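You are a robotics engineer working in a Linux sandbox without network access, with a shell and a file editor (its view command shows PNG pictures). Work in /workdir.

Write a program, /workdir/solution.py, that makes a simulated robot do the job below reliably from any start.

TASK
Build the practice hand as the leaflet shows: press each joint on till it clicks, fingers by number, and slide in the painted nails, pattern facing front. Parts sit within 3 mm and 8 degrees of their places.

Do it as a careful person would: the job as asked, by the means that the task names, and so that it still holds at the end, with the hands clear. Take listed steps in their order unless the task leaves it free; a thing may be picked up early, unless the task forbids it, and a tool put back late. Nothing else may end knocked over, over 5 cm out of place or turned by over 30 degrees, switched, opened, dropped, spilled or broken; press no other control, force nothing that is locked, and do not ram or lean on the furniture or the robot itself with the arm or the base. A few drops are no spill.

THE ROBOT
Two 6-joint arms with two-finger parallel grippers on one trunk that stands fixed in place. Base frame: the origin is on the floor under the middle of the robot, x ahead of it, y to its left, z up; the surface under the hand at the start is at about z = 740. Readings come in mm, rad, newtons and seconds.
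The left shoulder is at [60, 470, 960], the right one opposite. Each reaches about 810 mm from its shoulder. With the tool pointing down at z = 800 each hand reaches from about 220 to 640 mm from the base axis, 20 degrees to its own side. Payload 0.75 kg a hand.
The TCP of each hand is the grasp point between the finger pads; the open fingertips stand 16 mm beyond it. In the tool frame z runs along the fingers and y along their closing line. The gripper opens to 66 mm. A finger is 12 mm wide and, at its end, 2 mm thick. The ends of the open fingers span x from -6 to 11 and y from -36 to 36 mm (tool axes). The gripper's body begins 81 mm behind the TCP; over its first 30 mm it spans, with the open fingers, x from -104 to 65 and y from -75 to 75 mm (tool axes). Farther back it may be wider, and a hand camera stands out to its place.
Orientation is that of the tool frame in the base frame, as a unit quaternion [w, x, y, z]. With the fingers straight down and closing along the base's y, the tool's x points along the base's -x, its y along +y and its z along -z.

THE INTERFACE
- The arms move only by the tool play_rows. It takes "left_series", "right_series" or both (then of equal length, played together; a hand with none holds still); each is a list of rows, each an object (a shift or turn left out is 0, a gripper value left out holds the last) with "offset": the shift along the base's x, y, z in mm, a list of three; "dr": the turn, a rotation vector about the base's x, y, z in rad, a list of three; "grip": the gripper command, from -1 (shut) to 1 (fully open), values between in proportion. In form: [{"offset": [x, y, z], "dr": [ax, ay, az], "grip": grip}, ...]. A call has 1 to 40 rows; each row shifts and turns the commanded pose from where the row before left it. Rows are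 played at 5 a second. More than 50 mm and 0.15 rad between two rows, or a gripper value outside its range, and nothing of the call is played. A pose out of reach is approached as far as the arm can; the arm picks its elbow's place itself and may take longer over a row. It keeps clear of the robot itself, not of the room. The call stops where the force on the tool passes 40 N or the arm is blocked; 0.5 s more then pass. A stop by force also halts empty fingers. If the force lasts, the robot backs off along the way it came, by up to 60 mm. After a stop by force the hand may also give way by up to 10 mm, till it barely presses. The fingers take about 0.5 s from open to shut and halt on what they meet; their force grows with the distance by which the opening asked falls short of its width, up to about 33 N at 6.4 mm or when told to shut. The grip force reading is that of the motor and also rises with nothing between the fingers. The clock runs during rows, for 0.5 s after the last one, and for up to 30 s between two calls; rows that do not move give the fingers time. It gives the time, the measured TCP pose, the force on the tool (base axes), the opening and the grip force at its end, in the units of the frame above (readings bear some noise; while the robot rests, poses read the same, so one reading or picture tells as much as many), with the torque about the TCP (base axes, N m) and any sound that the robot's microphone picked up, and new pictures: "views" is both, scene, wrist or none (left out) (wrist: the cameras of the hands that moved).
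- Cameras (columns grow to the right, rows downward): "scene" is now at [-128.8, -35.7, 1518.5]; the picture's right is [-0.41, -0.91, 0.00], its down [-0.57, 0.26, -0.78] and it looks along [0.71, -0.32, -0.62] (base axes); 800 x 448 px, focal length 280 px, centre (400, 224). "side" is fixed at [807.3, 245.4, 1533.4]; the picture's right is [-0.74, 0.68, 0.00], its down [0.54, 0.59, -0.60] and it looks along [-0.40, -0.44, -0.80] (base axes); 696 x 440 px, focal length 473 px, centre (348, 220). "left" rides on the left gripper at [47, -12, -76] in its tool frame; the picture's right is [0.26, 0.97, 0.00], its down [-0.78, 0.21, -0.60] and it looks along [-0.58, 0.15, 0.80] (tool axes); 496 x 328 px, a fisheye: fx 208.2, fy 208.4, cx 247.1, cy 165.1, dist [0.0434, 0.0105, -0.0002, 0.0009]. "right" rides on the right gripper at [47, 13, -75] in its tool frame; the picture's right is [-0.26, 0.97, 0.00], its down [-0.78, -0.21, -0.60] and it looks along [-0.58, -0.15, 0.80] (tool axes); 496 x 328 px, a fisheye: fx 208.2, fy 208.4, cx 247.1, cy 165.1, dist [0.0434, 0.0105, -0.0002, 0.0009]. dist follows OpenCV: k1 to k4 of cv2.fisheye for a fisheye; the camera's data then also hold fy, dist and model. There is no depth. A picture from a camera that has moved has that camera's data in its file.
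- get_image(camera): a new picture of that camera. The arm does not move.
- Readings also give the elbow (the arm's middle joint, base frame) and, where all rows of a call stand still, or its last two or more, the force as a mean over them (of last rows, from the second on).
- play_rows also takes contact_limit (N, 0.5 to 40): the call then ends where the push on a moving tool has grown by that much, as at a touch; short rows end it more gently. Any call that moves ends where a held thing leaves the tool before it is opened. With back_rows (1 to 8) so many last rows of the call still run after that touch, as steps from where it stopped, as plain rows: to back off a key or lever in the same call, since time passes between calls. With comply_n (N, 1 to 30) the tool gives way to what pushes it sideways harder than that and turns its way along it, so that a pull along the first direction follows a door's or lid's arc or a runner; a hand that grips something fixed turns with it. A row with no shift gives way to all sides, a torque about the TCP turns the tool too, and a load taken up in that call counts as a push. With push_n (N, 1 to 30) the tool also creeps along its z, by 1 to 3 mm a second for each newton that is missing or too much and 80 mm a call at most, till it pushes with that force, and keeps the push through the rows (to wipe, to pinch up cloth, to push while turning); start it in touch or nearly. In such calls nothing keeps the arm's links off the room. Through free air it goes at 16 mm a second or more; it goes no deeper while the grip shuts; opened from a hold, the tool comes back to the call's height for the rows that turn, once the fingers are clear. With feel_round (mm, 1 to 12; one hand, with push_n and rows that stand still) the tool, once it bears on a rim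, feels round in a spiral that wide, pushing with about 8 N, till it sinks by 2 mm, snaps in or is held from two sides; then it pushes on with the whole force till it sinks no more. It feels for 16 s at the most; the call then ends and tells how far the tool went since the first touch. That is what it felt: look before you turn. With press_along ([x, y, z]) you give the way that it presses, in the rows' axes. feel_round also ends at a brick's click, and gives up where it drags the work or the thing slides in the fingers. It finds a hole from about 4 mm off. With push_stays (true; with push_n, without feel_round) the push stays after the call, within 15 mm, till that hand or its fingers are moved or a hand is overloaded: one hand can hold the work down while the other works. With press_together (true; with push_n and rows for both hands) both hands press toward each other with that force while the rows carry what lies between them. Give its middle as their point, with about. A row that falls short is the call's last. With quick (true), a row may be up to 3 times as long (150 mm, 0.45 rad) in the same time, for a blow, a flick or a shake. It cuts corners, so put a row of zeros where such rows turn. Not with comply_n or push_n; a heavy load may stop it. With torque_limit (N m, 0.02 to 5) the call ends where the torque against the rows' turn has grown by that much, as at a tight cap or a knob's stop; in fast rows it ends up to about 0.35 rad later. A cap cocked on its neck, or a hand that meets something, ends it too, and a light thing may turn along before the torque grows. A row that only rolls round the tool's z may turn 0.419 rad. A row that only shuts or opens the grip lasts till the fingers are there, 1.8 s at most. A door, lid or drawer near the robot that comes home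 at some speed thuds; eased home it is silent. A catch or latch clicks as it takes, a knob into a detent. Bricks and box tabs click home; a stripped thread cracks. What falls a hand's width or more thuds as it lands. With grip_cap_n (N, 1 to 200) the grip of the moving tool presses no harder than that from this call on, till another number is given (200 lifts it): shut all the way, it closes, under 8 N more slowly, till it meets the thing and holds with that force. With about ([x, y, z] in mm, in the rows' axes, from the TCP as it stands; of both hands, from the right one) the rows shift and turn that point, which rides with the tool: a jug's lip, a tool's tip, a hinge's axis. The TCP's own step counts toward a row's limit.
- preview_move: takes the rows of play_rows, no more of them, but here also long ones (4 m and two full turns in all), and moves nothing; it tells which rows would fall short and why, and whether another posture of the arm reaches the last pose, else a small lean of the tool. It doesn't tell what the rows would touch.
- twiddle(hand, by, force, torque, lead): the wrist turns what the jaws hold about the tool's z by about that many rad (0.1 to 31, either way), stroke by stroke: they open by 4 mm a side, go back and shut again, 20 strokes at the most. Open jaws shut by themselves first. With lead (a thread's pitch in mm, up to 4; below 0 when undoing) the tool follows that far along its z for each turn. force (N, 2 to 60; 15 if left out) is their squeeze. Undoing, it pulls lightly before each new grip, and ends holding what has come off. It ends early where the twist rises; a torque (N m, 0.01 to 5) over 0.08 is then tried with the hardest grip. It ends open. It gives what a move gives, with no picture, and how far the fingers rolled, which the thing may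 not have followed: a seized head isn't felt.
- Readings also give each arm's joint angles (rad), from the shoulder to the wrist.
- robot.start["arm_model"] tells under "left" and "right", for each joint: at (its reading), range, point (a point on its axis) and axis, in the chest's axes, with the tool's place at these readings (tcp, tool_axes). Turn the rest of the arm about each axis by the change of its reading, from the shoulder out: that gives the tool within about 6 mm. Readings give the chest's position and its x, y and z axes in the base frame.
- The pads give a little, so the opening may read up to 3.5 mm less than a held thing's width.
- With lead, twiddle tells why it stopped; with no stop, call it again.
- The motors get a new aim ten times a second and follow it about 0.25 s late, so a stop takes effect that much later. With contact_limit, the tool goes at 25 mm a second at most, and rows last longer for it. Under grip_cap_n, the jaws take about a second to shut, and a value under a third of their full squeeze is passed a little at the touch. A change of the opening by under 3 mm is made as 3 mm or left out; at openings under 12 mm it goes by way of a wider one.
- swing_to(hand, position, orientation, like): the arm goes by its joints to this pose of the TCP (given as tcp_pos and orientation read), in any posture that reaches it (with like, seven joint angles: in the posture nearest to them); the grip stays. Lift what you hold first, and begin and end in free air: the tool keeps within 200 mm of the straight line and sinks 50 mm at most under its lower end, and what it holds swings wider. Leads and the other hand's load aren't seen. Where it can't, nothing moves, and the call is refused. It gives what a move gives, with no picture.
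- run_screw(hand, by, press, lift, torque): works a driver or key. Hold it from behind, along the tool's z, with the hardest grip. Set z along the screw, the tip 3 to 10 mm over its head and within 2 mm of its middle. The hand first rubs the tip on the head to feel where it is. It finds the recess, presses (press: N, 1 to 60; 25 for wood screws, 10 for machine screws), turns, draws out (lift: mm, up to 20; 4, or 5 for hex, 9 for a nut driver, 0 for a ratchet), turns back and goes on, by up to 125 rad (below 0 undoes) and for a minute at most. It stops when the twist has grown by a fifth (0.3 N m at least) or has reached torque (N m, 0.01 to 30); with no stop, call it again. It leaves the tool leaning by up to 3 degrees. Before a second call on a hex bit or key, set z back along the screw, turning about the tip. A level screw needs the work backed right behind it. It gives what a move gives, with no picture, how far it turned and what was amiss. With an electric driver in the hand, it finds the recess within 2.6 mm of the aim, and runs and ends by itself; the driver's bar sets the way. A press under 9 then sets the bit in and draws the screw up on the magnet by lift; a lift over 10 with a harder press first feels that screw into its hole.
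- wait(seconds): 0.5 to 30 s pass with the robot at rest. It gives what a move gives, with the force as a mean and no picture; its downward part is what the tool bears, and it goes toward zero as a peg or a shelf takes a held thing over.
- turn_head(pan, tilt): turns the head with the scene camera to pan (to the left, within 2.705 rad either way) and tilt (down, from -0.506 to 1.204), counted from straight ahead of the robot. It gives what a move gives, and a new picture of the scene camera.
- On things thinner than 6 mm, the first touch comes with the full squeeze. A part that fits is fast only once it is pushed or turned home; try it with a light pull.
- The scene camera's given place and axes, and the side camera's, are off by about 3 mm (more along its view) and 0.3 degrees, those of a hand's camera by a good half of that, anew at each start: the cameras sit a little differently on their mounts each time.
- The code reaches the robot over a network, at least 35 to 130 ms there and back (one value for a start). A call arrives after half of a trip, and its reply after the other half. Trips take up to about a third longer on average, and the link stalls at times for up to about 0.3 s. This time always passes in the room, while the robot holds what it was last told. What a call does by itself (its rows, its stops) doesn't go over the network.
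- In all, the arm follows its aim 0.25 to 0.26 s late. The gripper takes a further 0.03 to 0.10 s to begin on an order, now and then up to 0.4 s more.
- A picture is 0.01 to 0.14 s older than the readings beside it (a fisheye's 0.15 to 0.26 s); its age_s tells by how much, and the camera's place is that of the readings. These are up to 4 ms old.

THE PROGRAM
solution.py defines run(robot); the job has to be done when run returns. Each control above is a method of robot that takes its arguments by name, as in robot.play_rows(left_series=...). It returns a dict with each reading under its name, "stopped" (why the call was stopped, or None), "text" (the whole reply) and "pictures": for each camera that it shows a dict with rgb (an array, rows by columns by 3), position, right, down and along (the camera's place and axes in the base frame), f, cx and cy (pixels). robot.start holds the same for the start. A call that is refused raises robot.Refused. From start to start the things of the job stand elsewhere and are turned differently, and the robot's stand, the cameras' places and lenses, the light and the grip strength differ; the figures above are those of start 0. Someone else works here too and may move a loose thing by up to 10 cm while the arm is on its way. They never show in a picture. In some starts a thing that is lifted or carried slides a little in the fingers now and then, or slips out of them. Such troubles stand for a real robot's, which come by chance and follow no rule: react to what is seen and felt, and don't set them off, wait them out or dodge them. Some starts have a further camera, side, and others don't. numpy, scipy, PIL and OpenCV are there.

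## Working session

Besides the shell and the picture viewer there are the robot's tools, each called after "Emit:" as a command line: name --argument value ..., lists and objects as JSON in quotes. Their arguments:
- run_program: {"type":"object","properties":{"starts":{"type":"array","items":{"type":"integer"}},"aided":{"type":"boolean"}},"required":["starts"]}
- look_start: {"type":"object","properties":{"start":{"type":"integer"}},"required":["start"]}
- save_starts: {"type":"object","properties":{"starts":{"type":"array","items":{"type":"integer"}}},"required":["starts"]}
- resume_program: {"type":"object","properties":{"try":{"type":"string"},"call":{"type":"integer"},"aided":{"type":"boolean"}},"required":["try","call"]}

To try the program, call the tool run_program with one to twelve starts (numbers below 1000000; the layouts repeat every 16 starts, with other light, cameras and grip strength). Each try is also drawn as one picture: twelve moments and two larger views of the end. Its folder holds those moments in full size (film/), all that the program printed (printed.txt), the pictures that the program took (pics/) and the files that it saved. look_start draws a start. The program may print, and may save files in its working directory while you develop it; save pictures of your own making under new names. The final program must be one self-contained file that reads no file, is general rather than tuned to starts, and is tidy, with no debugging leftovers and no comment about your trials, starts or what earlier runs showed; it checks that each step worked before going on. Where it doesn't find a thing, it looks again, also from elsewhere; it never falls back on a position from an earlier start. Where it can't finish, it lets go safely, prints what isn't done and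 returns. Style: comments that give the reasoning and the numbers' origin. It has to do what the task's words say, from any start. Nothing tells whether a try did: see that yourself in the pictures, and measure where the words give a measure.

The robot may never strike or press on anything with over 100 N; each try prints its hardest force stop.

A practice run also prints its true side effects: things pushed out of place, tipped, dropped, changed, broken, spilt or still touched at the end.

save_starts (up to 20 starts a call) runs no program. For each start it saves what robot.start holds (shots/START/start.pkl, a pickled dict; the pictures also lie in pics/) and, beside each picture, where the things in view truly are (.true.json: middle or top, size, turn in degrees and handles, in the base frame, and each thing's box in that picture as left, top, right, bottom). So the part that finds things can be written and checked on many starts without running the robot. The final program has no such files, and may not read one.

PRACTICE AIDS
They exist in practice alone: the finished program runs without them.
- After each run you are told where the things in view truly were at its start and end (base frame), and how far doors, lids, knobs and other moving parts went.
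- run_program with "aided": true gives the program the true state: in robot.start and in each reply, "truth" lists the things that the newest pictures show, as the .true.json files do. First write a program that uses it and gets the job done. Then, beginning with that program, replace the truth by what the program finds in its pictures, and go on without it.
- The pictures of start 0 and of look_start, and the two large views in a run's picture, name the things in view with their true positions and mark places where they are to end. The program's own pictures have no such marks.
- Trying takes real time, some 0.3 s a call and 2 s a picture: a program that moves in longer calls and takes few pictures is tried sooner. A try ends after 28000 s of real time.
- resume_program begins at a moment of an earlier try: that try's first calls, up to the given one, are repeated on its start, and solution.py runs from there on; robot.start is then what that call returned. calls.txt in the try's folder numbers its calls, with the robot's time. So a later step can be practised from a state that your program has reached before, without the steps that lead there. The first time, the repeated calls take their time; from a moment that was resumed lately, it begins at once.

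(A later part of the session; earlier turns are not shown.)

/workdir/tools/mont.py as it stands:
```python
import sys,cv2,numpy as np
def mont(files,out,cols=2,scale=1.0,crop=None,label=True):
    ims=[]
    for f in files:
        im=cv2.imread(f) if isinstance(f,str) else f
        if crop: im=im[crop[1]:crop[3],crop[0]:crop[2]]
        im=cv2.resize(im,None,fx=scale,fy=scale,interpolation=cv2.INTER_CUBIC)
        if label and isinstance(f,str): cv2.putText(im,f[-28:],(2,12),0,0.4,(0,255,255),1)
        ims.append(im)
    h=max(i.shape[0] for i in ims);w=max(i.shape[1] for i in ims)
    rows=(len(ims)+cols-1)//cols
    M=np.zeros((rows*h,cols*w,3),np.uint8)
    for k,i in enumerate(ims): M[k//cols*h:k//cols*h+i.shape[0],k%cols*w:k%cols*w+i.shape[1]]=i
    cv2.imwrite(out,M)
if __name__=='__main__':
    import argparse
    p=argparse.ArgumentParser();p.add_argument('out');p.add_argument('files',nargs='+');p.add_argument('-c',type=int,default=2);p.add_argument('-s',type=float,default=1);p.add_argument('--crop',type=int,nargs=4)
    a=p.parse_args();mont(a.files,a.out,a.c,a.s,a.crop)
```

```bash
cd /workdir; ls -la . dev tools; cat dev/kin.py
```

```text
.:
total 40
drwxr-xr-x  9 agent agent 4096 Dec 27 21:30 .
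drwxr-xr-x 22 root  root  4096 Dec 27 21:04 ..
drwxr-xr-x  3 agent agent 4096 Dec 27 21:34 dev
drwxr-xr-x  2 agent agent 4096 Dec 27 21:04 pics
drwxr-xr-x  9 agent agent 4096 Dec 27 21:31 runs
drwxr-xr-x 18 agent agent 4096 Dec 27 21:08 shots
-rw-r--r--  1 agent agent 1351 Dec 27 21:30 solution.py
drwxr-xr-x  3 agent agent 4096 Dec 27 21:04 start0
drwxr-xr-x  2 agent agent 4096 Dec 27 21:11 tools
drwxr-xr-x  2 agent agent 4096 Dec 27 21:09 v

dev:
total 1356872
drwxr-xr-x 3 agent agent      4096 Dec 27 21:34 .
drwxr-xr-x 9 agent agent      4096 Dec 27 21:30 ..
-rw-r--r-- 1 agent agent      1383 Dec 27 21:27 P.json
-rw-r--r-- 1 agent agent      2604 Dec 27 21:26 P1.0.json
-rw-r--r-- 1 agent agent      2603 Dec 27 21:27 P1.6.json
-rw-r--r-- 1 agent agent      2603 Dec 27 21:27 P2.2.json
drwxr-xr-x 2 agent agent      4096 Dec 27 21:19 __pycache__
-rw-r--r-- 1 agent agent      3241 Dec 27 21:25 ba.py
-rw-r--r-- 1 agent agent    181804 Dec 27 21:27 cal.pkl
-rw-r--r-- 1 agent agent      3875 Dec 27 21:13 kin.py
-rw-r--r-- 1 agent agent       910 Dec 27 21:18 load.py
-rw-r--r-- 1 agent agent 347280210 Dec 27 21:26 ov.pkl
-rw-r--r-- 1 agent agent 347284988 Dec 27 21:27 ov1.0.pkl
-rw-r--r-- 1 agent agent 347284988 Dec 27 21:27 ov1.6.pkl
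-rw-r--r-- 1 agent agent 347284988 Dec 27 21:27 ov2.2.pkl
-rw-r--r-- 1 agent agent      4855 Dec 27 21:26 shapes.py
-rw-r--r-- 1 agent agent      1313 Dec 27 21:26 show.py
-rw-r--r-- 1 agent agent       770 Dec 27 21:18 t1.py
-rw-r--r-- 1 agent agent       541 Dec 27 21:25 t2.py
-rw-r--r-- 1 agent agent       819 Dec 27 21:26 t3.py
-rw-r--r-- 1 agent agent       753 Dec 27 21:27 t4.py
-rw-r--r-- 1 agent agent      2077 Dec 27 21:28 t5.py
-rw-r--r-- 1 agent agent       465 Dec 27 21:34 t6.py
-rw-r--r-- 1 agent agent     11512 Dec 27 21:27 vis.py

tools:
total 24
drwxr-xr-x 2 agent agent 4096 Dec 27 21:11 .
drwxr-xr-x 9 agent agent 4096 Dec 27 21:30 ..
-rw-r--r-- 1 agent agent  918 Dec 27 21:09 geo.py
-rw-r--r-- 1 agent agent  993 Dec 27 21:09 mont.py
-rw-r--r-- 1 agent agent  707 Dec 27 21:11 rot.py
-rw-r--r-- 1 agent agent  630 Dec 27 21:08 summ.py
import numpy as np
from scipy.spatial.transform import Rotation as Rot
np.set_printoptions(precision=2, suppress=True, linewidth=200)
L1,L2,L3,A0=305.9,300.0,199.6,0.1957
SG={'right':1,'left':-1}
LO=np.array([-3.05,-1.815,0.035,-3.05,-1.83,-3.05]);HI=np.array([3.05,1.22,3.1,3.05,2.199,3.05])
def rz(a): c,s=np.cos(a),np.sin(a); return np.array([[c,-s,0],[s,c,0],[0,0,1.]])
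def ry(a): c,s=np.cos(a),np.sin(a); return np.array([[c,0,s],[0,1.,0],[-s,0,c]])
def rx(a): c,s=np.cos(a),np.sin(a); return np.array([[1.,0,0],[0,c,-s],[0,s,c]])
def T(R=None,p=(0,0,0)):
    M=np.eye(4); M[:3,3]=p
    if R is not None: M[:3,:3]=R
    return M
def sh(h): return np.array([60,-470*SG[h],960.])
def fk(h,q):
    s=SG[h];A=rz(s*q[0]);F=A@ry(q[1]+q[2]);R=F@rz(s*q[3])@ry(q[4])@rz(s*q[5])
    return T(R,sh(h)+A@ry(q[1]+A0)[:,2]*L1+F[:,2]*L2+R[:,2]*L3)
def iks(h,M,reach=598):
    s=SG[h];w=M[:3,3]-M[:3,2]*L3-sh(h);d=np.linalg.norm(w)
    if d>reach or d<120: return []
    az=np.arctan2(w[1],w[0]);a=np.arctan2(np.hypot(w[0],w[1]),w[2])
    u=a-np.arccos((L1*L1+d*d-L2*L2)/(2*L1*d));f=a+np.arccos((L2*L2+d*d-L1*L1)/(2*L2*d))
    W=(rz(az)@ry(f)).T@M[:3,:3];out=[]
    for k in(1,-1):
        q=np.array([s*az,u-A0,f-u+A0,s*np.arctan2(k*W[1,2],k*W[0,2]),k*np.arccos(np.clip(W[2,2],-1,1)),s*np.arctan2(k*W[2,1],-k*W[2,0])])
        if (q>LO+.03).all() and (q<HI-.03).all(): out.append(q)
    return out
def ik(h,M,near):
    o=iks(h,M); return min(o,key=lambda q:np.abs(q-near).sum()) if o else None
def tool(az,tilt,roll=0):
    d=np.radians; return rz(d(az))@ry(np.pi-d(tilt))@rz(d(roll))
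def pose(r,h):
    q=r[h+'_orientation']; return T(Rot.from_quat([q[1],q[2],q[3],q[0]]).as_matrix(),r[h+'_tcp_pos'])
def joints(r,h): return np.array(r[h+'_joint angles'])[[0,1,3,4,5,6]]
def rv(R): return Rot.from_matrix(R).as_rotvec()
class Arm:
    def __init__(s,robot,h,log):
        s.robot,s.h,s.log=robot,h,log; s.r=robot.start; s.cmd=pose(s.r,h); s.qc=joints(s.r,h)
    def play(s,Ms,hold=2,grip=None,**kw):
        rows=[];c=s.cmd
        for M in Ms:
            rows.append({'offset':(M[:3,3]-c[:3,3]).tolist(),'dr':rv(M[:3,:3]@c[:3,:3].T).tolist()});c=M
        rows+=[{'offset':[0,0,0]} for _ in range(hold)]
        if grip is not None: rows[0]['grip']=grip
        while rows:
            k=dict(kw)
            if len(rows)>40: k.pop('views',None)
            r=s.robot.play_rows(**{s.h+'_series':rows[:40]},**k); rows=rows[40:]
            if r['stopped']: break
        s.r=r; s.cmd=c
        if r['stopped']: print('STOP',r['stopped']); s.cmd=pose(r,s.h)
        ex=[l for l in r['text'].split('\n') if not l.startswith(('left_','right_','time_s','chest','head','left joints','right joints'))]
        if ex: print('   TEXT',ex)
        q=ik(s.h,s.cmd,joints(r,s.h))
        if q is not None: s.qc=q
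        s.log.append(dict(h=s.h,cmd=s.cmd,qc=s.qc,r=r))
        return r
    def go(s,M,**kw):
        q=ik(s.h,M,s.qc)
        if q is None: print('UNREACHABLE',M[:3,3]); return None
        a=fk(s.h,s.qc)
        n=int(max(np.abs(q-s.qc).sum()/0.2,np.abs(q-s.qc)[1:5].sum()/.14,np.linalg.norm(M[:3,3]-a[:3,3])/30,np.linalg.norm(rv(M[:3,:3]@a[:3,:3].T))/.1))+1
        r=s.play([fk(s.h,s.qc+(q-s.qc)*(i+1)/n) for i in range(n-1)]+[M],**kw)
        s.rep(); return r
    def line(s,M,step=20,**kw):
        a=s.cmd; v=rv(M[:3,:3]@a[:3,:3].T); d=M[:3,3]-a[:3,3]
        n=int(max(np.linalg.norm(d)/step,np.linalg.norm(v)/.1))+1
        Ms=[T(Rot.from_rotvec(v*(i+1)/n).as_matrix()@a[:3,:3],a[:3,3]+d*(i+1)/n) for i in range(n)]
        if any(not iks(s.h,m,603) for m in Ms): print('UNREACHABLE line',M[:3,3]); return None
        r=s.play(Ms,**kw); s.rep(); return r
    def rep(s):
        r=s.r;P=pose(r,s.h)
        print(len(s.log),s.h,'at',P[:3,3],'err',P[:3,3]-s.cmd[:3,3],'dq mrad',np.round(1000*(joints(r,s.h)-s.qc)),'F',r[s.h+'_wrist_force'],'w',r[s.h+'_gripper_width'])
```

```bash
cd /workdir; cat dev/vis.py
```

```text
import numpy as np, cv2
from kin import *
PAINT={'skin':(200,150,118),'peg':(205,203,200),'board':(72,84,92),'table':(145,145,150),'stand':(55,53,55),'steel':(105,108,112),
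 'rack':(205,203,200),'cuff':(110,150,110),'hole':(30,25,22),'grip':(32,32,33),'room':(170,168,168),
 'n1':(165,167,170),'n2':(190,80,45),'n3':(75,135,185),'n4':(190,85,135),'n5':(90,45,135),'label':(215,213,210)}
NAMES=list(PAINT);IDX={n:i for i,n in enumerate(NAMES)}
def _probes():
    C=np.array([PAINT[n] for n in NAMES],float);Y=C.mean(1);K=(C-Y[:,None])/Y[:,None]
    W=np.zeros((len(C),len(C),3));free=np.zeros((len(C),len(C)),bool)
    for a in range(len(C)):
        for b in range(len(C)):
            k=K[a]-K[b];l=np.log(Y[a]/Y[b])
            if np.linalg.norm(k)>0.25:
                W[a,b]=k/np.linalg.norm(k)
            elif abs(l)>0.4: W[a,b]=np.sign(l)*np.ones(3)/3
            else: W[a,b]=np.ones(3)/3;free[a,b]=True
    return W,free
PROBE,FREE=_probes()
GAMMA=[1.4]
def inv(M):
    R=M[:3,:3].T; return T(R,-R@M[:3,3])
def app(M,X): return X@M[:3,:3].T+M[:3,3]
class Solid:
    def __init__(s,rings,paint,draw='all'):
        V=np.array(rings,float);K,N=V.shape[:2];s.V=V.reshape(-1,3);s.paint=IDX[paint];s.draw=draw
        s.c=(s.V.min(0)+s.V.max(0))/2;s.r=np.linalg.norm(s.V-s.c,axis=1).max()
        W=np.roll(V,-1,1)
        n=np.cross(W[1:]-V[:-1],V[1:]-W[:-1]).reshape(-1,3)
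        cap=lambda R:np.cross(R-R.mean(0),np.roll(R,-1,0)-R.mean(0)).sum(0)
        n=np.vstack([n,-cap(V[0]),cap(V[-1])]);n/=np.linalg.norm(n,axis=1)[:,None]+1e-12
        if n[-1]@(V[-1].mean(0)-V[0].mean(0))<0: n=-n
        s.n=n;s.d=(s.V@n.T).max(0)
        i=np.arange(K*N).reshape(K,N);f=i[:-1];nf=f.size
        below=np.vstack([np.full((1,N),nf),f]);above=np.vstack([f,np.full((1,N),nf+1)])
        E=np.stack([i,np.roll(i,-1,1),below,above],-1)
        if draw=='sides': E=E[1:-1]
        if draw=='top': E=E[1:]
        if draw=='foot': E=E[:-1]
        s.E=np.vstack([E.reshape(-1,4),np.stack([i[:-1],i[1:],np.roll(f,1,1),f],-1).reshape(-1,4)])
    def outline(s,eye):
        if not s.draw: return s.E[:0,:2]
        see=s.n@eye>s.d
        return s.E[see[s.E[:,2]]!=see[s.E[:,3]],:2]
    def hit(s,eye,D):
        t=np.full(len(D),np.inf);o=s.c-eye;b=D@o
        k=np.nonzero((o@o-b*b<s.r**2)&(b>-s.r))[0]
        if len(k):
            den=D[k]@s.n.T;q=(s.d-s.n@eye)/np.where(np.abs(den)<1e-9,1e-9,den)
            t0=np.where(den<=-1e-9,q,-np.inf).max(1);t1=np.where(den>-1e-9,q,np.inf).min(1)
            t[k]=np.where((t0<t1)&(t0>0),t0,np.inf)
        return t
class Mark:
    """closed outline on a surface, anticlockwise from outside"""
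    def __init__(s,V,normal,inner,outer):
        s.V=np.array(V,float);s.n=np.broadcast_to(np.array(normal,float),s.V.shape);s.inner,s.outer=IDX[inner],IDX[outer]
        i=np.arange(len(s.V));s.E=np.stack([i,np.roll(i,-1)],1)
    def outline(s,eye):
        d=eye-s.V;return s.E[(d*s.n).sum(1)>0.25*np.linalg.norm(d,axis=1)]
class Frame:
    def __init__(s,M,parent=None,shapes=(),name=''):
        s.M,s.parent,s.shapes,s.name=M,parent,list(shapes),name
    def world(s): return s.M if s.parent is None else s.parent.world()@s.M
    def chain(s): return [s]+(s.parent.chain() if s.parent else [])
class View:
    def __init__(s,pic,frame):
        s.img=pic['rgb'].astype(np.float32);s.frame=frame
        s.f=np.array([pic['f'],pic.get('fy',pic['f'])]);s.c=np.array([pic['cx'],pic['cy']]);s.k=pic.get('dist')
        s.h,s.w=s.img.shape[:2];s.bodies=[]
    def _bend(s,t):
        k=s.k;t2=t*t;return 1+t2*(k[0]+t2*(k[1]+t2*(k[2]+t2*k[3])))
    def proj(s,X):
        if s.k is None: return s.c+s.f*X[:,:2]/np.maximum(X[:,2:],1)
        r=np.hypot(X[:,0],X[:,1])+1e-9;t=np.arctan2(r,X[:,2])
        return s.c+s.f*X[:,:2]*(t*s._bend(t)/r)[:,None]
    def rays(s,U):
        x=(U-s.c)/s.f
        if s.k is None:
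            D=np.c_[x,np.ones(len(x))];return D/np.linalg.norm(D,axis=1)[:,None]
        r=np.hypot(x[:,0],x[:,1])+1e-9;t=r
        for _ in range(6): t=r/s._bend(t)
        return np.c_[x*(np.sin(t)/r)[:,None],np.cos(t)]
    def inside(s,U,m=4):
        ok=(U[:,0]>m)&(U[:,0]<s.w-1-m)&(U[:,1]>m)&(U[:,1]<s.h-1-m)
        return ok if s.k is None else ok&(np.linalg.norm(U-s.c,axis=1)<235-m)
    def cast(s,D):
        C=s.frame.world();best=np.full(len(D),np.inf);paint=np.full(len(D),IDX['room']);who=np.full(len(D),-1)
        for j,b in enumerate(s.bodies):
            A=inv(b.world())@C;Db=D@A[:3,:3].T
            for p in b.shapes:
                if isinstance(p,Solid):
                    t=p.hit(A[:3,3],Db);k=t<best;best[k]=t[k];paint[k]=p.paint;who[k]=j
        return best,paint,who
    def samples(s,bodies,gap=3.):
        Ci=inv(s.frame.world());out=[]
        for j,b in enumerate(bodies):
            A=Ci@b.world();eye=inv(A)[:3,3]
            for m,p in enumerate(b.shapes):
                E=p.outline(eye)
                if not len(E): continue
                a,c=p.V[E[:,0]],p.V[E[:,1]]
                d=c-a;t=np.clip(((eye-a)*d).sum(1)/((d*d).sum(1)+1e-9),0,1)
                ra,rc=a-eye,c-eye
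                ang=np.arctan2(np.linalg.norm(np.cross(ra,rc),axis=1),(ra*rc).sum(1))
                L=ang*s.f[0];L=np.where(L>60,np.sqrt(60*L),L);cum=np.r_[0,np.cumsum(L)]
                g=min(gap,max(cum[-1]/16,1.));at=np.arange(g/2,cum[-1],g)
                if not len(at): continue
                e=np.searchsorted(cum,at)-1;t=(at-cum[e])/L[e]
                X=a[e]+d[e]*t[:,None];mk=isinstance(p,Mark)
                out.append((X,app(A,X),d[e]@A[:3,:3].T,np.tile([j,m,p.inner if mk else -1,p.outer if mk else -1],(len(e),1)),E[e],t))
        if not out: return None
        X,Xc,Tn,tag,E,t=[np.concatenate(z) for z in zip(*out)]
        U=s.proj(Xc);k=s.inside(U)&(Xc[:,2]>10)
        X,Xc,Tn,tag,E,t,U=[z[k] for z in(X,Xc,Tn,tag,E,t,U)]
        if not len(U): return None
        d=s.proj(Xc+.01*Tn/np.linalg.norm(Tn,axis=1)[:,None])-U;d/=np.linalg.norm(d,axis=1)[:,None]+1e-12
        N=np.c_[d[:,1],-d[:,0]];dist=np.linalg.norm(Xc,axis=1)
        dep,paint,who=[z.reshape(3,-1) for z in s.cast(np.vstack([Xc/dist[:,None],s.rays(U+1.2*N),s.rays(U-1.2*N)]))]
        mk=tag[:,2]>=0
        a=np.where(mk,tag[:,2],paint[1]);b=np.where(mk,tag[:,3],paint[2])
        own=np.array([s.bodies.index(x) if x in s.bodies else -2 for x in bodies])[tag[:,0]]
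        ok=dep[0]>dist-np.where(mk,1.5,.3)
        ok&=~((who[1:]!=own)&(dep[1:]<dist-6)&(paint[1:]!=IDX['table'])&(paint[1:]!=IDX['board'])).any(0)
        ok&=(a!=b)|(np.abs(np.minimum(dep[1],1e4)-np.minimum(dep[2],1e4))>12)&(a==IDX['skin'])
        return {n:z[ok] for n,z in dict(X=X,U=U,N=N,a=a,b=b,body=tag[:,0],shape=tag[:,1],E=E,t=t,dist=dist).items()}
    def response(s,S,offs,shift=(0,0)):
        U,N=S['U']+shift,S['N'];Tn=np.c_[-N[:,1],N[:,0]]
        o=np.r_[offs[0]-1,offs[0]-.5,offs,offs[-1]+.5,offs[-1]+1]
        P=0
        for k in(-1,0,1):
            G=(U[:,None]+N[:,None]*o[None,:,None]+k*Tn[:,None]).astype(np.float32)
            P=P+cv2.remap(s.img,G,None,cv2.INTER_CUBIC,borderMode=cv2.BORDER_REPLICATE)/3
        Y=P.mean((1,2))[:,None,None];G=GAMMA[0];P=(np.maximum(P,1)/Y)**G;P*=Y/P.mean((1,2))[:,None,None]
        c=(P*PROBE[S['a'],S['b']][:,None]).sum(2)/G
        g=(c[:,4:]+c[:,3:-1]-c[:,1:-3]-c[:,:-4])/2
        g=np.where(FREE[S['a'],S['b']][:,None],np.abs(g),g)
        return g/(P.mean((1,2))[:,None]+25)
    def edges(s,S,reach):
        offs=np.arange(-reach-.5,reach+.6,.5);g=s.response(S,offs)
        m=g[:,1:-1];peak=(m>=g[:,:-2])&(m>g[:,2:])
        sc=np.where(peak,np.minimum(m,.15+.2*m)*np.exp(-.5*(offs[1:-1]/reach)**2),0)
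        i=sc.argmax(1)+1;r=np.arange(len(i));l,c,h=g[r,i-1],g[r,i],g[r,i+1]
        off=offs[i]+.25*(l-h)/np.minimum(l-2*c+h,-1e-9)
        w=np.clip((c-.025)/.06,0,1)*(sc.max(1)>0)*np.where(FREE[S['a'],S['b']],.3,1)
        return np.where(w>0,off,0),w
    def best_shift(s,S,reach,stride=1):
        im=cv2.GaussianBlur(s.img,(0,0),.6+.6*stride);Y=cv2.blur(im.mean(2),(7,7))[...,None]+25
        G=np.dstack([cv2.Sobel(im,cv2.CV_32F,1,0)/Y,cv2.Sobel(im,cv2.CV_32F,0,1)/Y])*(1+stride)/6
        d=np.arange(-reach,reach+1,stride);acc=np.zeros((len(d),len(d)));G=np.pad(G,((reach,reach),(reach,reach),(0,0)))
        for (u,v),n,a,b in zip(np.round(S['U']).astype(int),S['N'],S['a'],S['b']):
            if FREE[a,b]: continue
            acc+=np.clip(G[v:v+2*reach+1:stride,u:u+2*reach+1:stride]@np.outer(n,PROBE[a,b]).ravel(),-.05,.12)
        acc-=np.hypot(*np.meshgrid(d,d))**2/reach**2*.1*max(acc.max(),1e-6)
        j,i=np.unravel_index(acc.argmax(),acc.shape);return np.array([d[i],d[j]],float)
def twist(x): return T(Rot.from_rotvec(x[3:]).as_matrix(),x[:3])
def untwist(M): return np.r_[M[:3,3],rv(M[:3,:3])]
def rows_for(view,S,bodies,goal,free):
    C=view.frame.world();Xw=np.zeros_like(S['X'])
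    for j,b in enumerate(bodies):
        k=S['body']==j;Xw[k]=app(b.world(),S['X'][k])
    Xc=app(inv(C),Xw);U=view.proj(Xc);N=S['N']
    g=np.stack([((view.proj(Xc+.01*e)-U)*N).sum(1)/.01 for e in np.eye(3)],1)@C[:3,:3].T
    J=np.zeros((len(U),6*len(free)));cam=view.frame.chain()
    for i,f in enumerate(free):
        sg=np.array([float(f in b.chain())-float(f in cam) for b in bodies])[S['body']]
        if sg.any():
            W=f.world();J[:,6*i:6*i+6]=np.c_[g@W[:3,:3],np.cross(Xw-W[:3,3],g)@W[:3,:3]]*sg[:,None]
    return J,((goal-U)*N).sum(1)
def fit(jobs,free,reaches=(6,4,2.5,2),shift=None):
    """jobs: [(view,bodies)], free: {frame: 6 sigmas (own axes)}"""
    fr=list(free);M0=[f.M.copy() for f in fr]
    P=np.concatenate([1/np.array(free[f],float)**2 for f in fr]);info=[]
    for it,reach in enumerate(reaches):
        obs=[]
        for view,bodies in jobs:
            S=view.samples(bodies)
            if S is None or not len(S['U']): continue
            if it==0 and shift:
                S['U']=S['U']+view.best_shift(S,shift,2 if shift>12 else 1)
            off,w=view.edges(S,reach);obs.append((view,bodies,S,S['U']+S['N']*off[:,None],w))
        for k in range(5):
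            H=np.diag(P);b=-P*np.concatenate([untwist(inv(m)@f.M) for m,f in zip(M0,fr)]);info=[]
            sig=max(.45,reach*.3*.7**k)
            for view,bodies,S,goal,w in obs:
                J,r=rows_for(view,S,bodies,goal,fr)
                ww=w/(1+(r/sig)**2)/(2*sig)**2 if (k or it) else w/(2*sig)**2
                H+=(J.T*ww)@J;b+=J.T@(ww*r);info.append((view,S,r,w))
            x=np.linalg.solve(H,b)
            for i,f in enumerate(fr): f.M=f.M@twist(x[6*i:6*i+6])
    return info,H
def quality(info):
    if not info: return 0.,0
    good=np.concatenate([(np.abs(r)<.9)&(w>0) for v,S,r,w in info]);k=np.concatenate([~FREE[S['a'],S['b']] for v,S,r,w in info])
    return (good[k].mean() if k.any() else 0.),int(k.sum())
def draw(view,bodies,scale=2,box=None,info=None,gap=3.):
    im=cv2.resize((255*(view.img[:,:,::-1]/255)**.8).astype(np.uint8),None,fx=scale,fy=scale,interpolation=cv2.INTER_CUBIC)
    S=view.samples(bodies,gap)
    if S is not None and len(S['U']):
        off,w=view.edges(S,2)
        for u,o,ww in zip(S['U'],off,w):
            col=(0,255,0) if abs(o)<.6 and ww>0 else (0,0,255) if ww>0 else (255,100,0)
            cv2.circle(im,tuple(np.round(((u+.5)*scale-.5)*4).astype(int)),3 if scale<4 else 5,col,-1,cv2.LINE_AA,2)
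    if box is not None:
        im=np.pad(im,((100*scale,)*2,(100*scale,)*2,(0,0)));b=[int((x+100)*scale) for x in box];im=im[b[1]:b[3],b[0]:b[2]]
    return np.ascontiguousarray(im[::-1,::-1]) if view.k is not None else im
```

```bash
cd /workdir; cat dev/shapes.py; cat dev/P.json; cat dev/load.py; cat dev/t5.py; cat solution.py
```

```text
from vis import *
def oval(w,d,z,n=24,x=0,y=0,e=2.):
    a=(np.arange(n)+.5)*2*np.pi/n;c,s=np.cos(a),np.sin(a);g=1/np.cos(np.pi/n)**.66
    return np.c_[x+g*w/2*np.sign(c)*np.abs(c)**(2/e),y+g*d/2*np.sign(s)*np.abs(s)**(2/e),np.full(n,z)]
def trap(wf,wb,y0,y1,z,x=0,i=0):
    return np.array([[x-wf/2+1.3*i,y0+i,z],[x+wf/2-1.3*i,y0+i,z],[x+wb/2-.75*i,y1-i,z],[x-wb/2+.75*i,y1-i,z]])
def box(x0,x1,y0,y1,z0,z1,paint,draw='all'):
    return Solid([[[x0,y0,z],[x1,y0,z],[x1,y1,z],[x0,y1,z]] for z in(z0,z1)],paint,draw)
P=dict(hw=9.5,hb=5.5,hy0=-3.5,hy1=3.5,hz=5.,hi=1.,
 rx0=94.,rx1=286.,ry0=53.,ry1=71.,rz=18.,
 sr=58.,sz=15.,sz0=12.,si=2.,qw=27.,qb=18.,qy0=-7.,qy1=7.,qz=57.,qi=1.5,
 pw=10.5,pb=6.,py0=-4.,py1=4.,pz=9.,pc=2.,pi=1.,
 fw=18.,fd=17.,fwt=17.5,fdt=16.5,fe=2.,lr=5.5,lz=.5,
 nw=12.,nwt=12.,n0=0.,
 tw=19.,td=17.,te=2.,tz=22.,tw1=18.,td1=16.5,ty=-2.,tw2=16.,tb2=7.,tw3=12.5,tb3=5.,tw4=6.,tb4=1.5,tf4=-2.,
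 cw=57.,cd=42.,ce=2.,ci=1.5,cz=1.5,kw=29.,kb=19.,ky0=-8.,ky1=8.)
def peg(P,x,z,y=0):
    f=lambda zz,i:trap(P['pw'],P['pb'],P['py0']+y,P['py1']+y,zz,x,i)
    return Solid([f(z,0),f(z+P['pz']-P['pc'],0),f(z+P['pz'],P['pi'])],'peg')
def board(P):
    S=[box(-900,900,-500,600,-30,-8,'table',None),box(-300,300,-105,105,-8,0,'board'),box(P['rx0'],P['rx1'],P['ry0'],P['ry1'],0,P['rz'],'rack')]
    for y in(-68,-5):
        for k in range(5):
            S.append(Solid([trap(P['hw'],P['hb'],y+P['hy0'],y+P['hy1'],z,110+40*k,i) for z,i in((0,0),(P['hz'],P['hi']))],'peg'))
    return S
def stand(P):
    d=2*P['sr'];f=lambda z,i:trap(P['qw'],P['qb'],P['qy0'],P['qy1'],z,0,i)
    return [Solid([oval(d,d,0,48),oval(d,d,P['sz0'],48),oval(d-2*P['si'],d-2*P['si'],P['sz'],48)],'stand'),Solid([f(P['sz'],0),f(P['qz'],0),f(60,P['qi'])],'steel')]
LEN={1:37,2:53,3:62,4:57,5:44}
def finger(P,n):
    L=LEN[n]-P['pz'];a=np.arange(20)*np.pi/10;x=P['lr']*np.cos(a);w=(P['fw']+P['fwt'])/4;d=(P['fd']+P['fdt'])/4
    t=x/w;V=np.c_[w*np.sin(t),-d*np.cos(t)-.1,L*P['lz']+P['lr']*np.sin(a)]
    S=[Solid([oval(P['fw'],P['fd'],0,e=P['fe']),oval(P['fwt'],P['fdt'],L,e=P['fe'])],'skin'),peg(P,0,L),Mark(V,np.c_[np.sin(t),-np.cos(t),0*t],'n%d'%n,'skin')]
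    return S
def nail(P,n):
    return [Solid([[[-w/2,.9,z],[-w/4,-.6,z],[w/4,-.6,z],[w/2,.9,z]] for z,w in((0,P['nw']),(38,P['nwt']))],'n%d'%n)]
def cut(R,yf):
    R=R.copy();k=R[:,1]<yf;i=np.nonzero(k)[0]
    if not len(i): return R
    return R
def half(w,d,yc,yf,z,e,n=15):
    s0=np.clip((yf-yc)/(d/2),-.99,.99);a0=np.arcsin(np.sign(s0)*abs(s0)**(e/2));a=np.linspace(a0,np.pi-a0,n);c,s=np.cos(a),np.sin(a)
    return np.c_[w/2*np.sign(c)*np.abs(c)**(2/e),yc+d/2*np.sign(s)*np.abs(s)**(2/e),np.full(n,z)]
def tip(P):
    e=P['te'];z=P['tz'];yf=P['tf']
    return [Solid([oval(P['tw'],P['td'],0,e=e),oval(P['tw0'],P['td0'],11,e=e),oval(P['tw1'],P['td1'],z,e=e)],'skin'),
      Solid([half(P['tw1'],P['td1'],0,yf,z,e),half(P['tw2'],P['td2'],P['yc2'],yf,29,e),half(P['tw3'],P['td3'],P['yc3'],yf,33,e),half(P['tw4'],P['td4'],P['yc4'],yf,P['th'],e)],'skin','top')]
def cuff(P):
    w,d,i=P['cw'],P['cd'],2*P['ci'];o=lambda z,i:oval(w-i,d-i,z,36,e=P['ce'])
    return [Solid([o(0,i),o(P['cz'],0),o(22-P['cz'],0),o(22,i)],'cuff'),Mark(trap(P['kw'],P['kb'],P['ky0'],P['ky1'],22),(0,0,1),'hole','cuff')]
def jaw(sg):
    # inner face at y=0, outward = sg
    R=[[[x0,0,z],[x1,0,z],[x1,sg*t,z],[x0,sg*t,z]] for z,x0,x1,t in((-62,-32,30,34),(-30,-20,21,22),(17,-7,12,4))]
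    return [Solid(R,'grip',None)]
P.update(ax=26.,az=85.,bx=-72.,bz=55.,mw=103.,md=24.,me=4.,mw1=100.,md1=26.,mz1=65.,mw2=78.,md2=30.,mz2=35.,mw3=52.,md3=34.,mz3=10.,mw4=52.,md4=37.,me2=2.6,mtop=2.,mc=3.,
 ly=-15.,lh=72.,lrr=5.5,l1x=-63.,l1y=-13.,l1z=35.,bw=22.,bd=22.,bz1=45.,bx1=-70.,bx2=-35.,bz2=18.,bw2=30.,bd2=24.)
def disc(x,y,z,r,n):
    a=np.arange(16)*np.pi/8
    return Mark(np.c_[x+r*np.cos(a),np.full(16,y),z+r*np.sin(a)],(0,-1,0),'label' if n==1 else 'n%d'%n,'skin')
def palm(P):
    o=lambda w,d,z,e:oval(w,d,z,32,e=e)
    S=[Solid([o(P['mw3'],P['md3'],P['mz3'],2.),o(P['mw2'],P['md2'],P['mz2'],P['me2']),o(P['mw1'],P['md1'],P['mz1'],P['me']),o(P['mw'],P['md'],P['az']-P['mc'],P['me']),o(P['mw']-P['mtop'],P['md']-P['mtop'],P['az'],P['me'])],'skin','top'),
       Solid([o(P['mw4'],P['md4'],0,2.),o(P['mw3'],P['md3'],P['mz3'],2.)],'skin','foot'),
       Solid([oval(P['bw2'],P['bd2'],P['bz2'],x=P['bx2']),oval(P['bw']+2,P['bd'],P['bz1'],x=P['bx1']),oval(P['bw'],P['bd'],P['bz'],x=P['bx'])],'skin','top')]
    S+=[peg(P,P['bx'],P['bz'])]+[peg(P,(k-1.5)*P['ax'],P['az']) for k in range(4)]
    S+=[disc((k-1.5)*P['ax'],P['ly'],P['lh'],P['lrr'],k+2) for k in range(4)]+[disc(P['l1x'],P['l1y'],P['l1z'],P['lrr'],1)]
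    return S
P.update(tw0=18.8,td0=17.2,tf=-3.,td2=16.,yc2=0.,td3=13.,yc3=0.,td4=7.,yc4=0.,th=36.)
if __import__('os').path.exists('/workdir/dev/P.json'): P.update(__import__('json').load(open('/workdir/dev/P.json')))
{"hw": 9.06, "hb": 4.13, "hy0": -3.0, "hy1": 3.02, "hz": 6.98, "hi": 1.0, "rx0": 93.21, "rx1": 287.1, "ry0": 52.04, "ry1": 73.14, "rz": 11.63, "sr": 57.33, "sz": 16.44, "sz0": 15.48, "si": 2.0, "qw": 23.41, "qb": 10.82, "qy0": -4.34, "qy1": 5.63, "qz": 58.0, "qi": 1.5, "pw": 8.95, "pb": 5.0, "py0": -3.29, "py1": 3.11, "pz": 9.53, "pc": 1.93, "pi": 1.0, "fw": 18.32, "fd": 17.13, "fwt": 17.9, "fdt": 16.68, "fe": 2.21, "lr": 6.19, "lz": 0.53, "nw": 12.0, "nwt": 10.5, "n0": 0.0, "tw": 17.23, "td": 16.19, "te": 2.71, "tz": 23.9, "tw1": 18.87, "td1": 17.21, "ty": -2.0, "tw2": 17.54, "tb2": 7.0, "tw3": 14.59, "tb3": 5.0, "tw4": 9.28, "tb4": 1.5, "tf4": -2.0, "cw": 57.37, "cd": 41.56, "ce": 2.27, "ci": 0.99, "cz": 1.75, "kw": 25.37, "kb": 16.53, "ky0": -6.5, "ky1": 6.38, "ax": 25.48, "az": 85.45, "bx": -72.99, "bz": 52.43, "mw": 102.87, "md": 24.44, "me": 4.44, "mw1": 100.82, "md1": 27.17, "mz1": 62.35, "mw2": 90.95, "md2": 31.67, "mz2": 41.31, "mw3": 56.33, "md3": 37.95, "mz3": 11.43, "mw4": 53.92, "md4": 36.74, "me2": 3.6, "mtop": 3.29, "mc": 3.49, "ly": -13.95, "lh": 74.88, "lrr": 5.82, "l1x": -61.88, "l1y": -13.59, "l1z": 38.72, "bw": 20.23, "bd": 19.73, "bz1": 38.35, "bx1": -67.6, "bx2": -33.91, "bz2": 21.8, "bw2": 31.9, "bd2": 29.08, "tw0": 18.8, "td0": 17.35, "tf": -2.0, "td2": 16.31, "yc2": 0.04, "td3": 12.87, "yc3": 0.29, "td4": 6.97, "yc4": 0.64, "th": 35.45}import sys,json,glob,pickle,os
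sys.path.insert(0,'/workdir/dev');sys.path.insert(0,'/workdir/tools')
from shapes import *
from mont import mont
def campose(pic):
    R=np.c_[pic['right'],pic['down'],pic['along']];u,_,v=np.linalg.svd(R);return T(u@v,pic['position'])
def shots(run):
    out=[]
    for i,e in enumerate(pickle.load(open(f'/workdir/runs/{run}/log.pkl','rb'))):
        r=e['r']
        for h,pic in r.get('pictures',{}).items():
            if h in SG: out.append(dict(i=i+1,h=h,r=r,pic=pic,qc=e['qc'],q=joints(r,h)))
    return out
def mkview(s,bodies):
    P=pose(s['r'],s['h']);C=campose(s['pic'])
    tool=Frame(P);cam=Frame(inv(P)@C,tool);v=View(s['pic'],cam);w=s['r'][s['h']+'_gripper_width']/2
    v.tool=tool;v.read=P;v.jaws=[Frame(T(p=(0,sg*w,0)),tool,jaw(sg)) for sg in(1,-1)];v.bodies=list(bodies)+v.jaws;v.s=s
    return v
def up(x,y,z,yaw=-90): return T(rz(np.radians(yaw)),(x,y,z))
from load import *
from scipy.optimize import least_squares
D=pickle.load(open('cal.pkl','rb'))
def model(x,h,d,terms):
    q=d['q'].copy();k=0;p={}
    for n,m in terms.items(): p[n]=x[k:k+m];k+=m
    z=lambda n,m:p.get(n,np.zeros(m))
    q0=q.copy();F0=fk(h,q0)
    q=q+z('off',6)/1000
    u=np.sin(q0[1]+A0);f=np.sin(q0[1]+q0[2]);s=SG[h]
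    Fr=rz(s*q0[0])@ry(q0[1]+q0[2]);ax4=s*Fr[:,2];ax5=(Fr@rz(s*q0[3]))[:,1];ax1=Fr[:,1];tz=np.cross(F0[:3,2],[0,0,-1]);tx=np.cross(-F0[:3,0],[0,0,-1])
    g=z('sag',5);q[1]+=g[0]*(u+.6*f+.2*tz@ax1)/1000;q[2]+=g[1]*(f+.3*tz@ax1)/1000;q[3]+=g[2]*(tz@ax4)/1000;q[4]+=g[3]*(tz@ax5)/1000;q[5]+=g[4]*s*(tx@F0[:3,2])/1000
    q+=z('lag',6)*np.tanh((d['q']-d['qc'])/.005)/1000
    q+=z('scale',6)*(q0-[.6,.6,1.4,0,1,0])/1000
    M=fk(h,q)@inv(F0)@d['read']
    l=z('len',2);M[:3,3]+=l[0]*(rz(s*q0[0])@ry(q0[1]+A0))[:,2]+l[1]*Fr[:,2]
    M[:3,3]+=z('base',3)
    M=M@twist(np.r_[z('tool',3),z('trot',3)/1000])
    b=z('brot',3)/1000;M[:3,:3]=Rot.from_rotvec(b).as_matrix()@M[:3,:3]
    return M
SD=dict(off=60,base=10,tool=10,trot=50,sag=30,lag=10,len=5,scale=20,brot=50)
for st,h in((4,'right'),(9,'right'),(4,'left'),(9,'left')):
    S=[d for d in D if d['st']==st and d['h']==h and d['qual'][0]>.6]
    S=[d for d in S if np.trace(np.linalg.inv(d['H'])[:3,:3])<1]
    print('=====',st,h,len(S))
    for terms in(dict(off=6,tool=3,trot=3),dict(off=6,tool=3,trot=3,base=3),dict(off=6,tool=3,trot=3,base=3,sag=5),dict(off=6,tool=3,trot=3,base=3,sag=5,lag=6),dict(off=6,tool=3,trot=3,base=3,sag=5,lag=6,len=2,scale=6,brot=3)):
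        sd=np.concatenate([[SD[n]]*m for n,m in terms.items()])
        def err(x): return np.array([untwist(inv(d['true'])@model(x,h,d,terms)) for d in S])
        r=least_squares(lambda x:np.r_[(err(x)/[.5,.5,.5,.004,.004,.004]).ravel(),x/sd],np.zeros(len(sd)),loss='soft_l1')
        e=err(r.x);k=0;o=''
        for n,m in terms.items(): o+=f' {n} {np.round(r.x[k:k+m],1)}';k+=m
        print('med mm %.2f deg %.2f'%(np.median(np.linalg.norm(e[:,:3],axis=1)),np.degrees(np.median(np.linalg.norm(e[:,3:],axis=1)))),o)
import sys; sys.path.insert(0,'/workdir/dev')
from kin import *
import pickle
def run(robot):
    log=[];R=Arm(robot,'right',log);L=Arm(robot,'left',log)
    L.go(T(tool(0,0),[330,330,1000]))
    for M in(T(tool(40,30),[543,-48,920]),T(tool(60,45),[400,-250,850])):
        R.go(M);q0=R.qc.copy()
        for sg in(np.array([1,1,1,1,1,1]),np.array([1,1,-1,-1,1,-1])):
            seq=list(range(0,45,6))+list(range(42,-45,-6))+list(range(-42,1,6))
            for k in seq:
                R.play([fk('right',q0+sg*k/1000)],hold=0);log[-1]['tag']=('loop',k)
        for amp,dec in((24,.9),(20,.7),(15,.85)):
            for sg in(1,-1):
                R.play([fk('right',q0+sg*.03),fk('right',q0+sg*.05),fk('right',q0+sg*.03),fk('right',q0)],hold=1);log[-1]['tag']=('pre',sg)
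                Ms=[];a=amp
                while a>2: Ms.append(fk('right',q0+np.array([.5,.8,-1,.6,.6,.4])*a/1000*(-1)**len(Ms)));a*=dec
                R.play(Ms+[fk('right',q0)],hold=1);log[-1]['tag']=('dither',amp,dec)
        R.play([fk("right",q0+.02),fk("right",q0+.04),fk("right",q0+.02),fk('right',q0)],hold=0);log[-1]['tag']=('creep',0)
        for k in range(4):
            R.play([],hold=5);log[-1]['tag']=('creep',k+1)
    r=robot.swing_to(hand='right',position=[400,-200,900],orientation=[0,0,1,0]);print(r['text'])
    pickle.dump(log,open('log.pkl','wb'))
```

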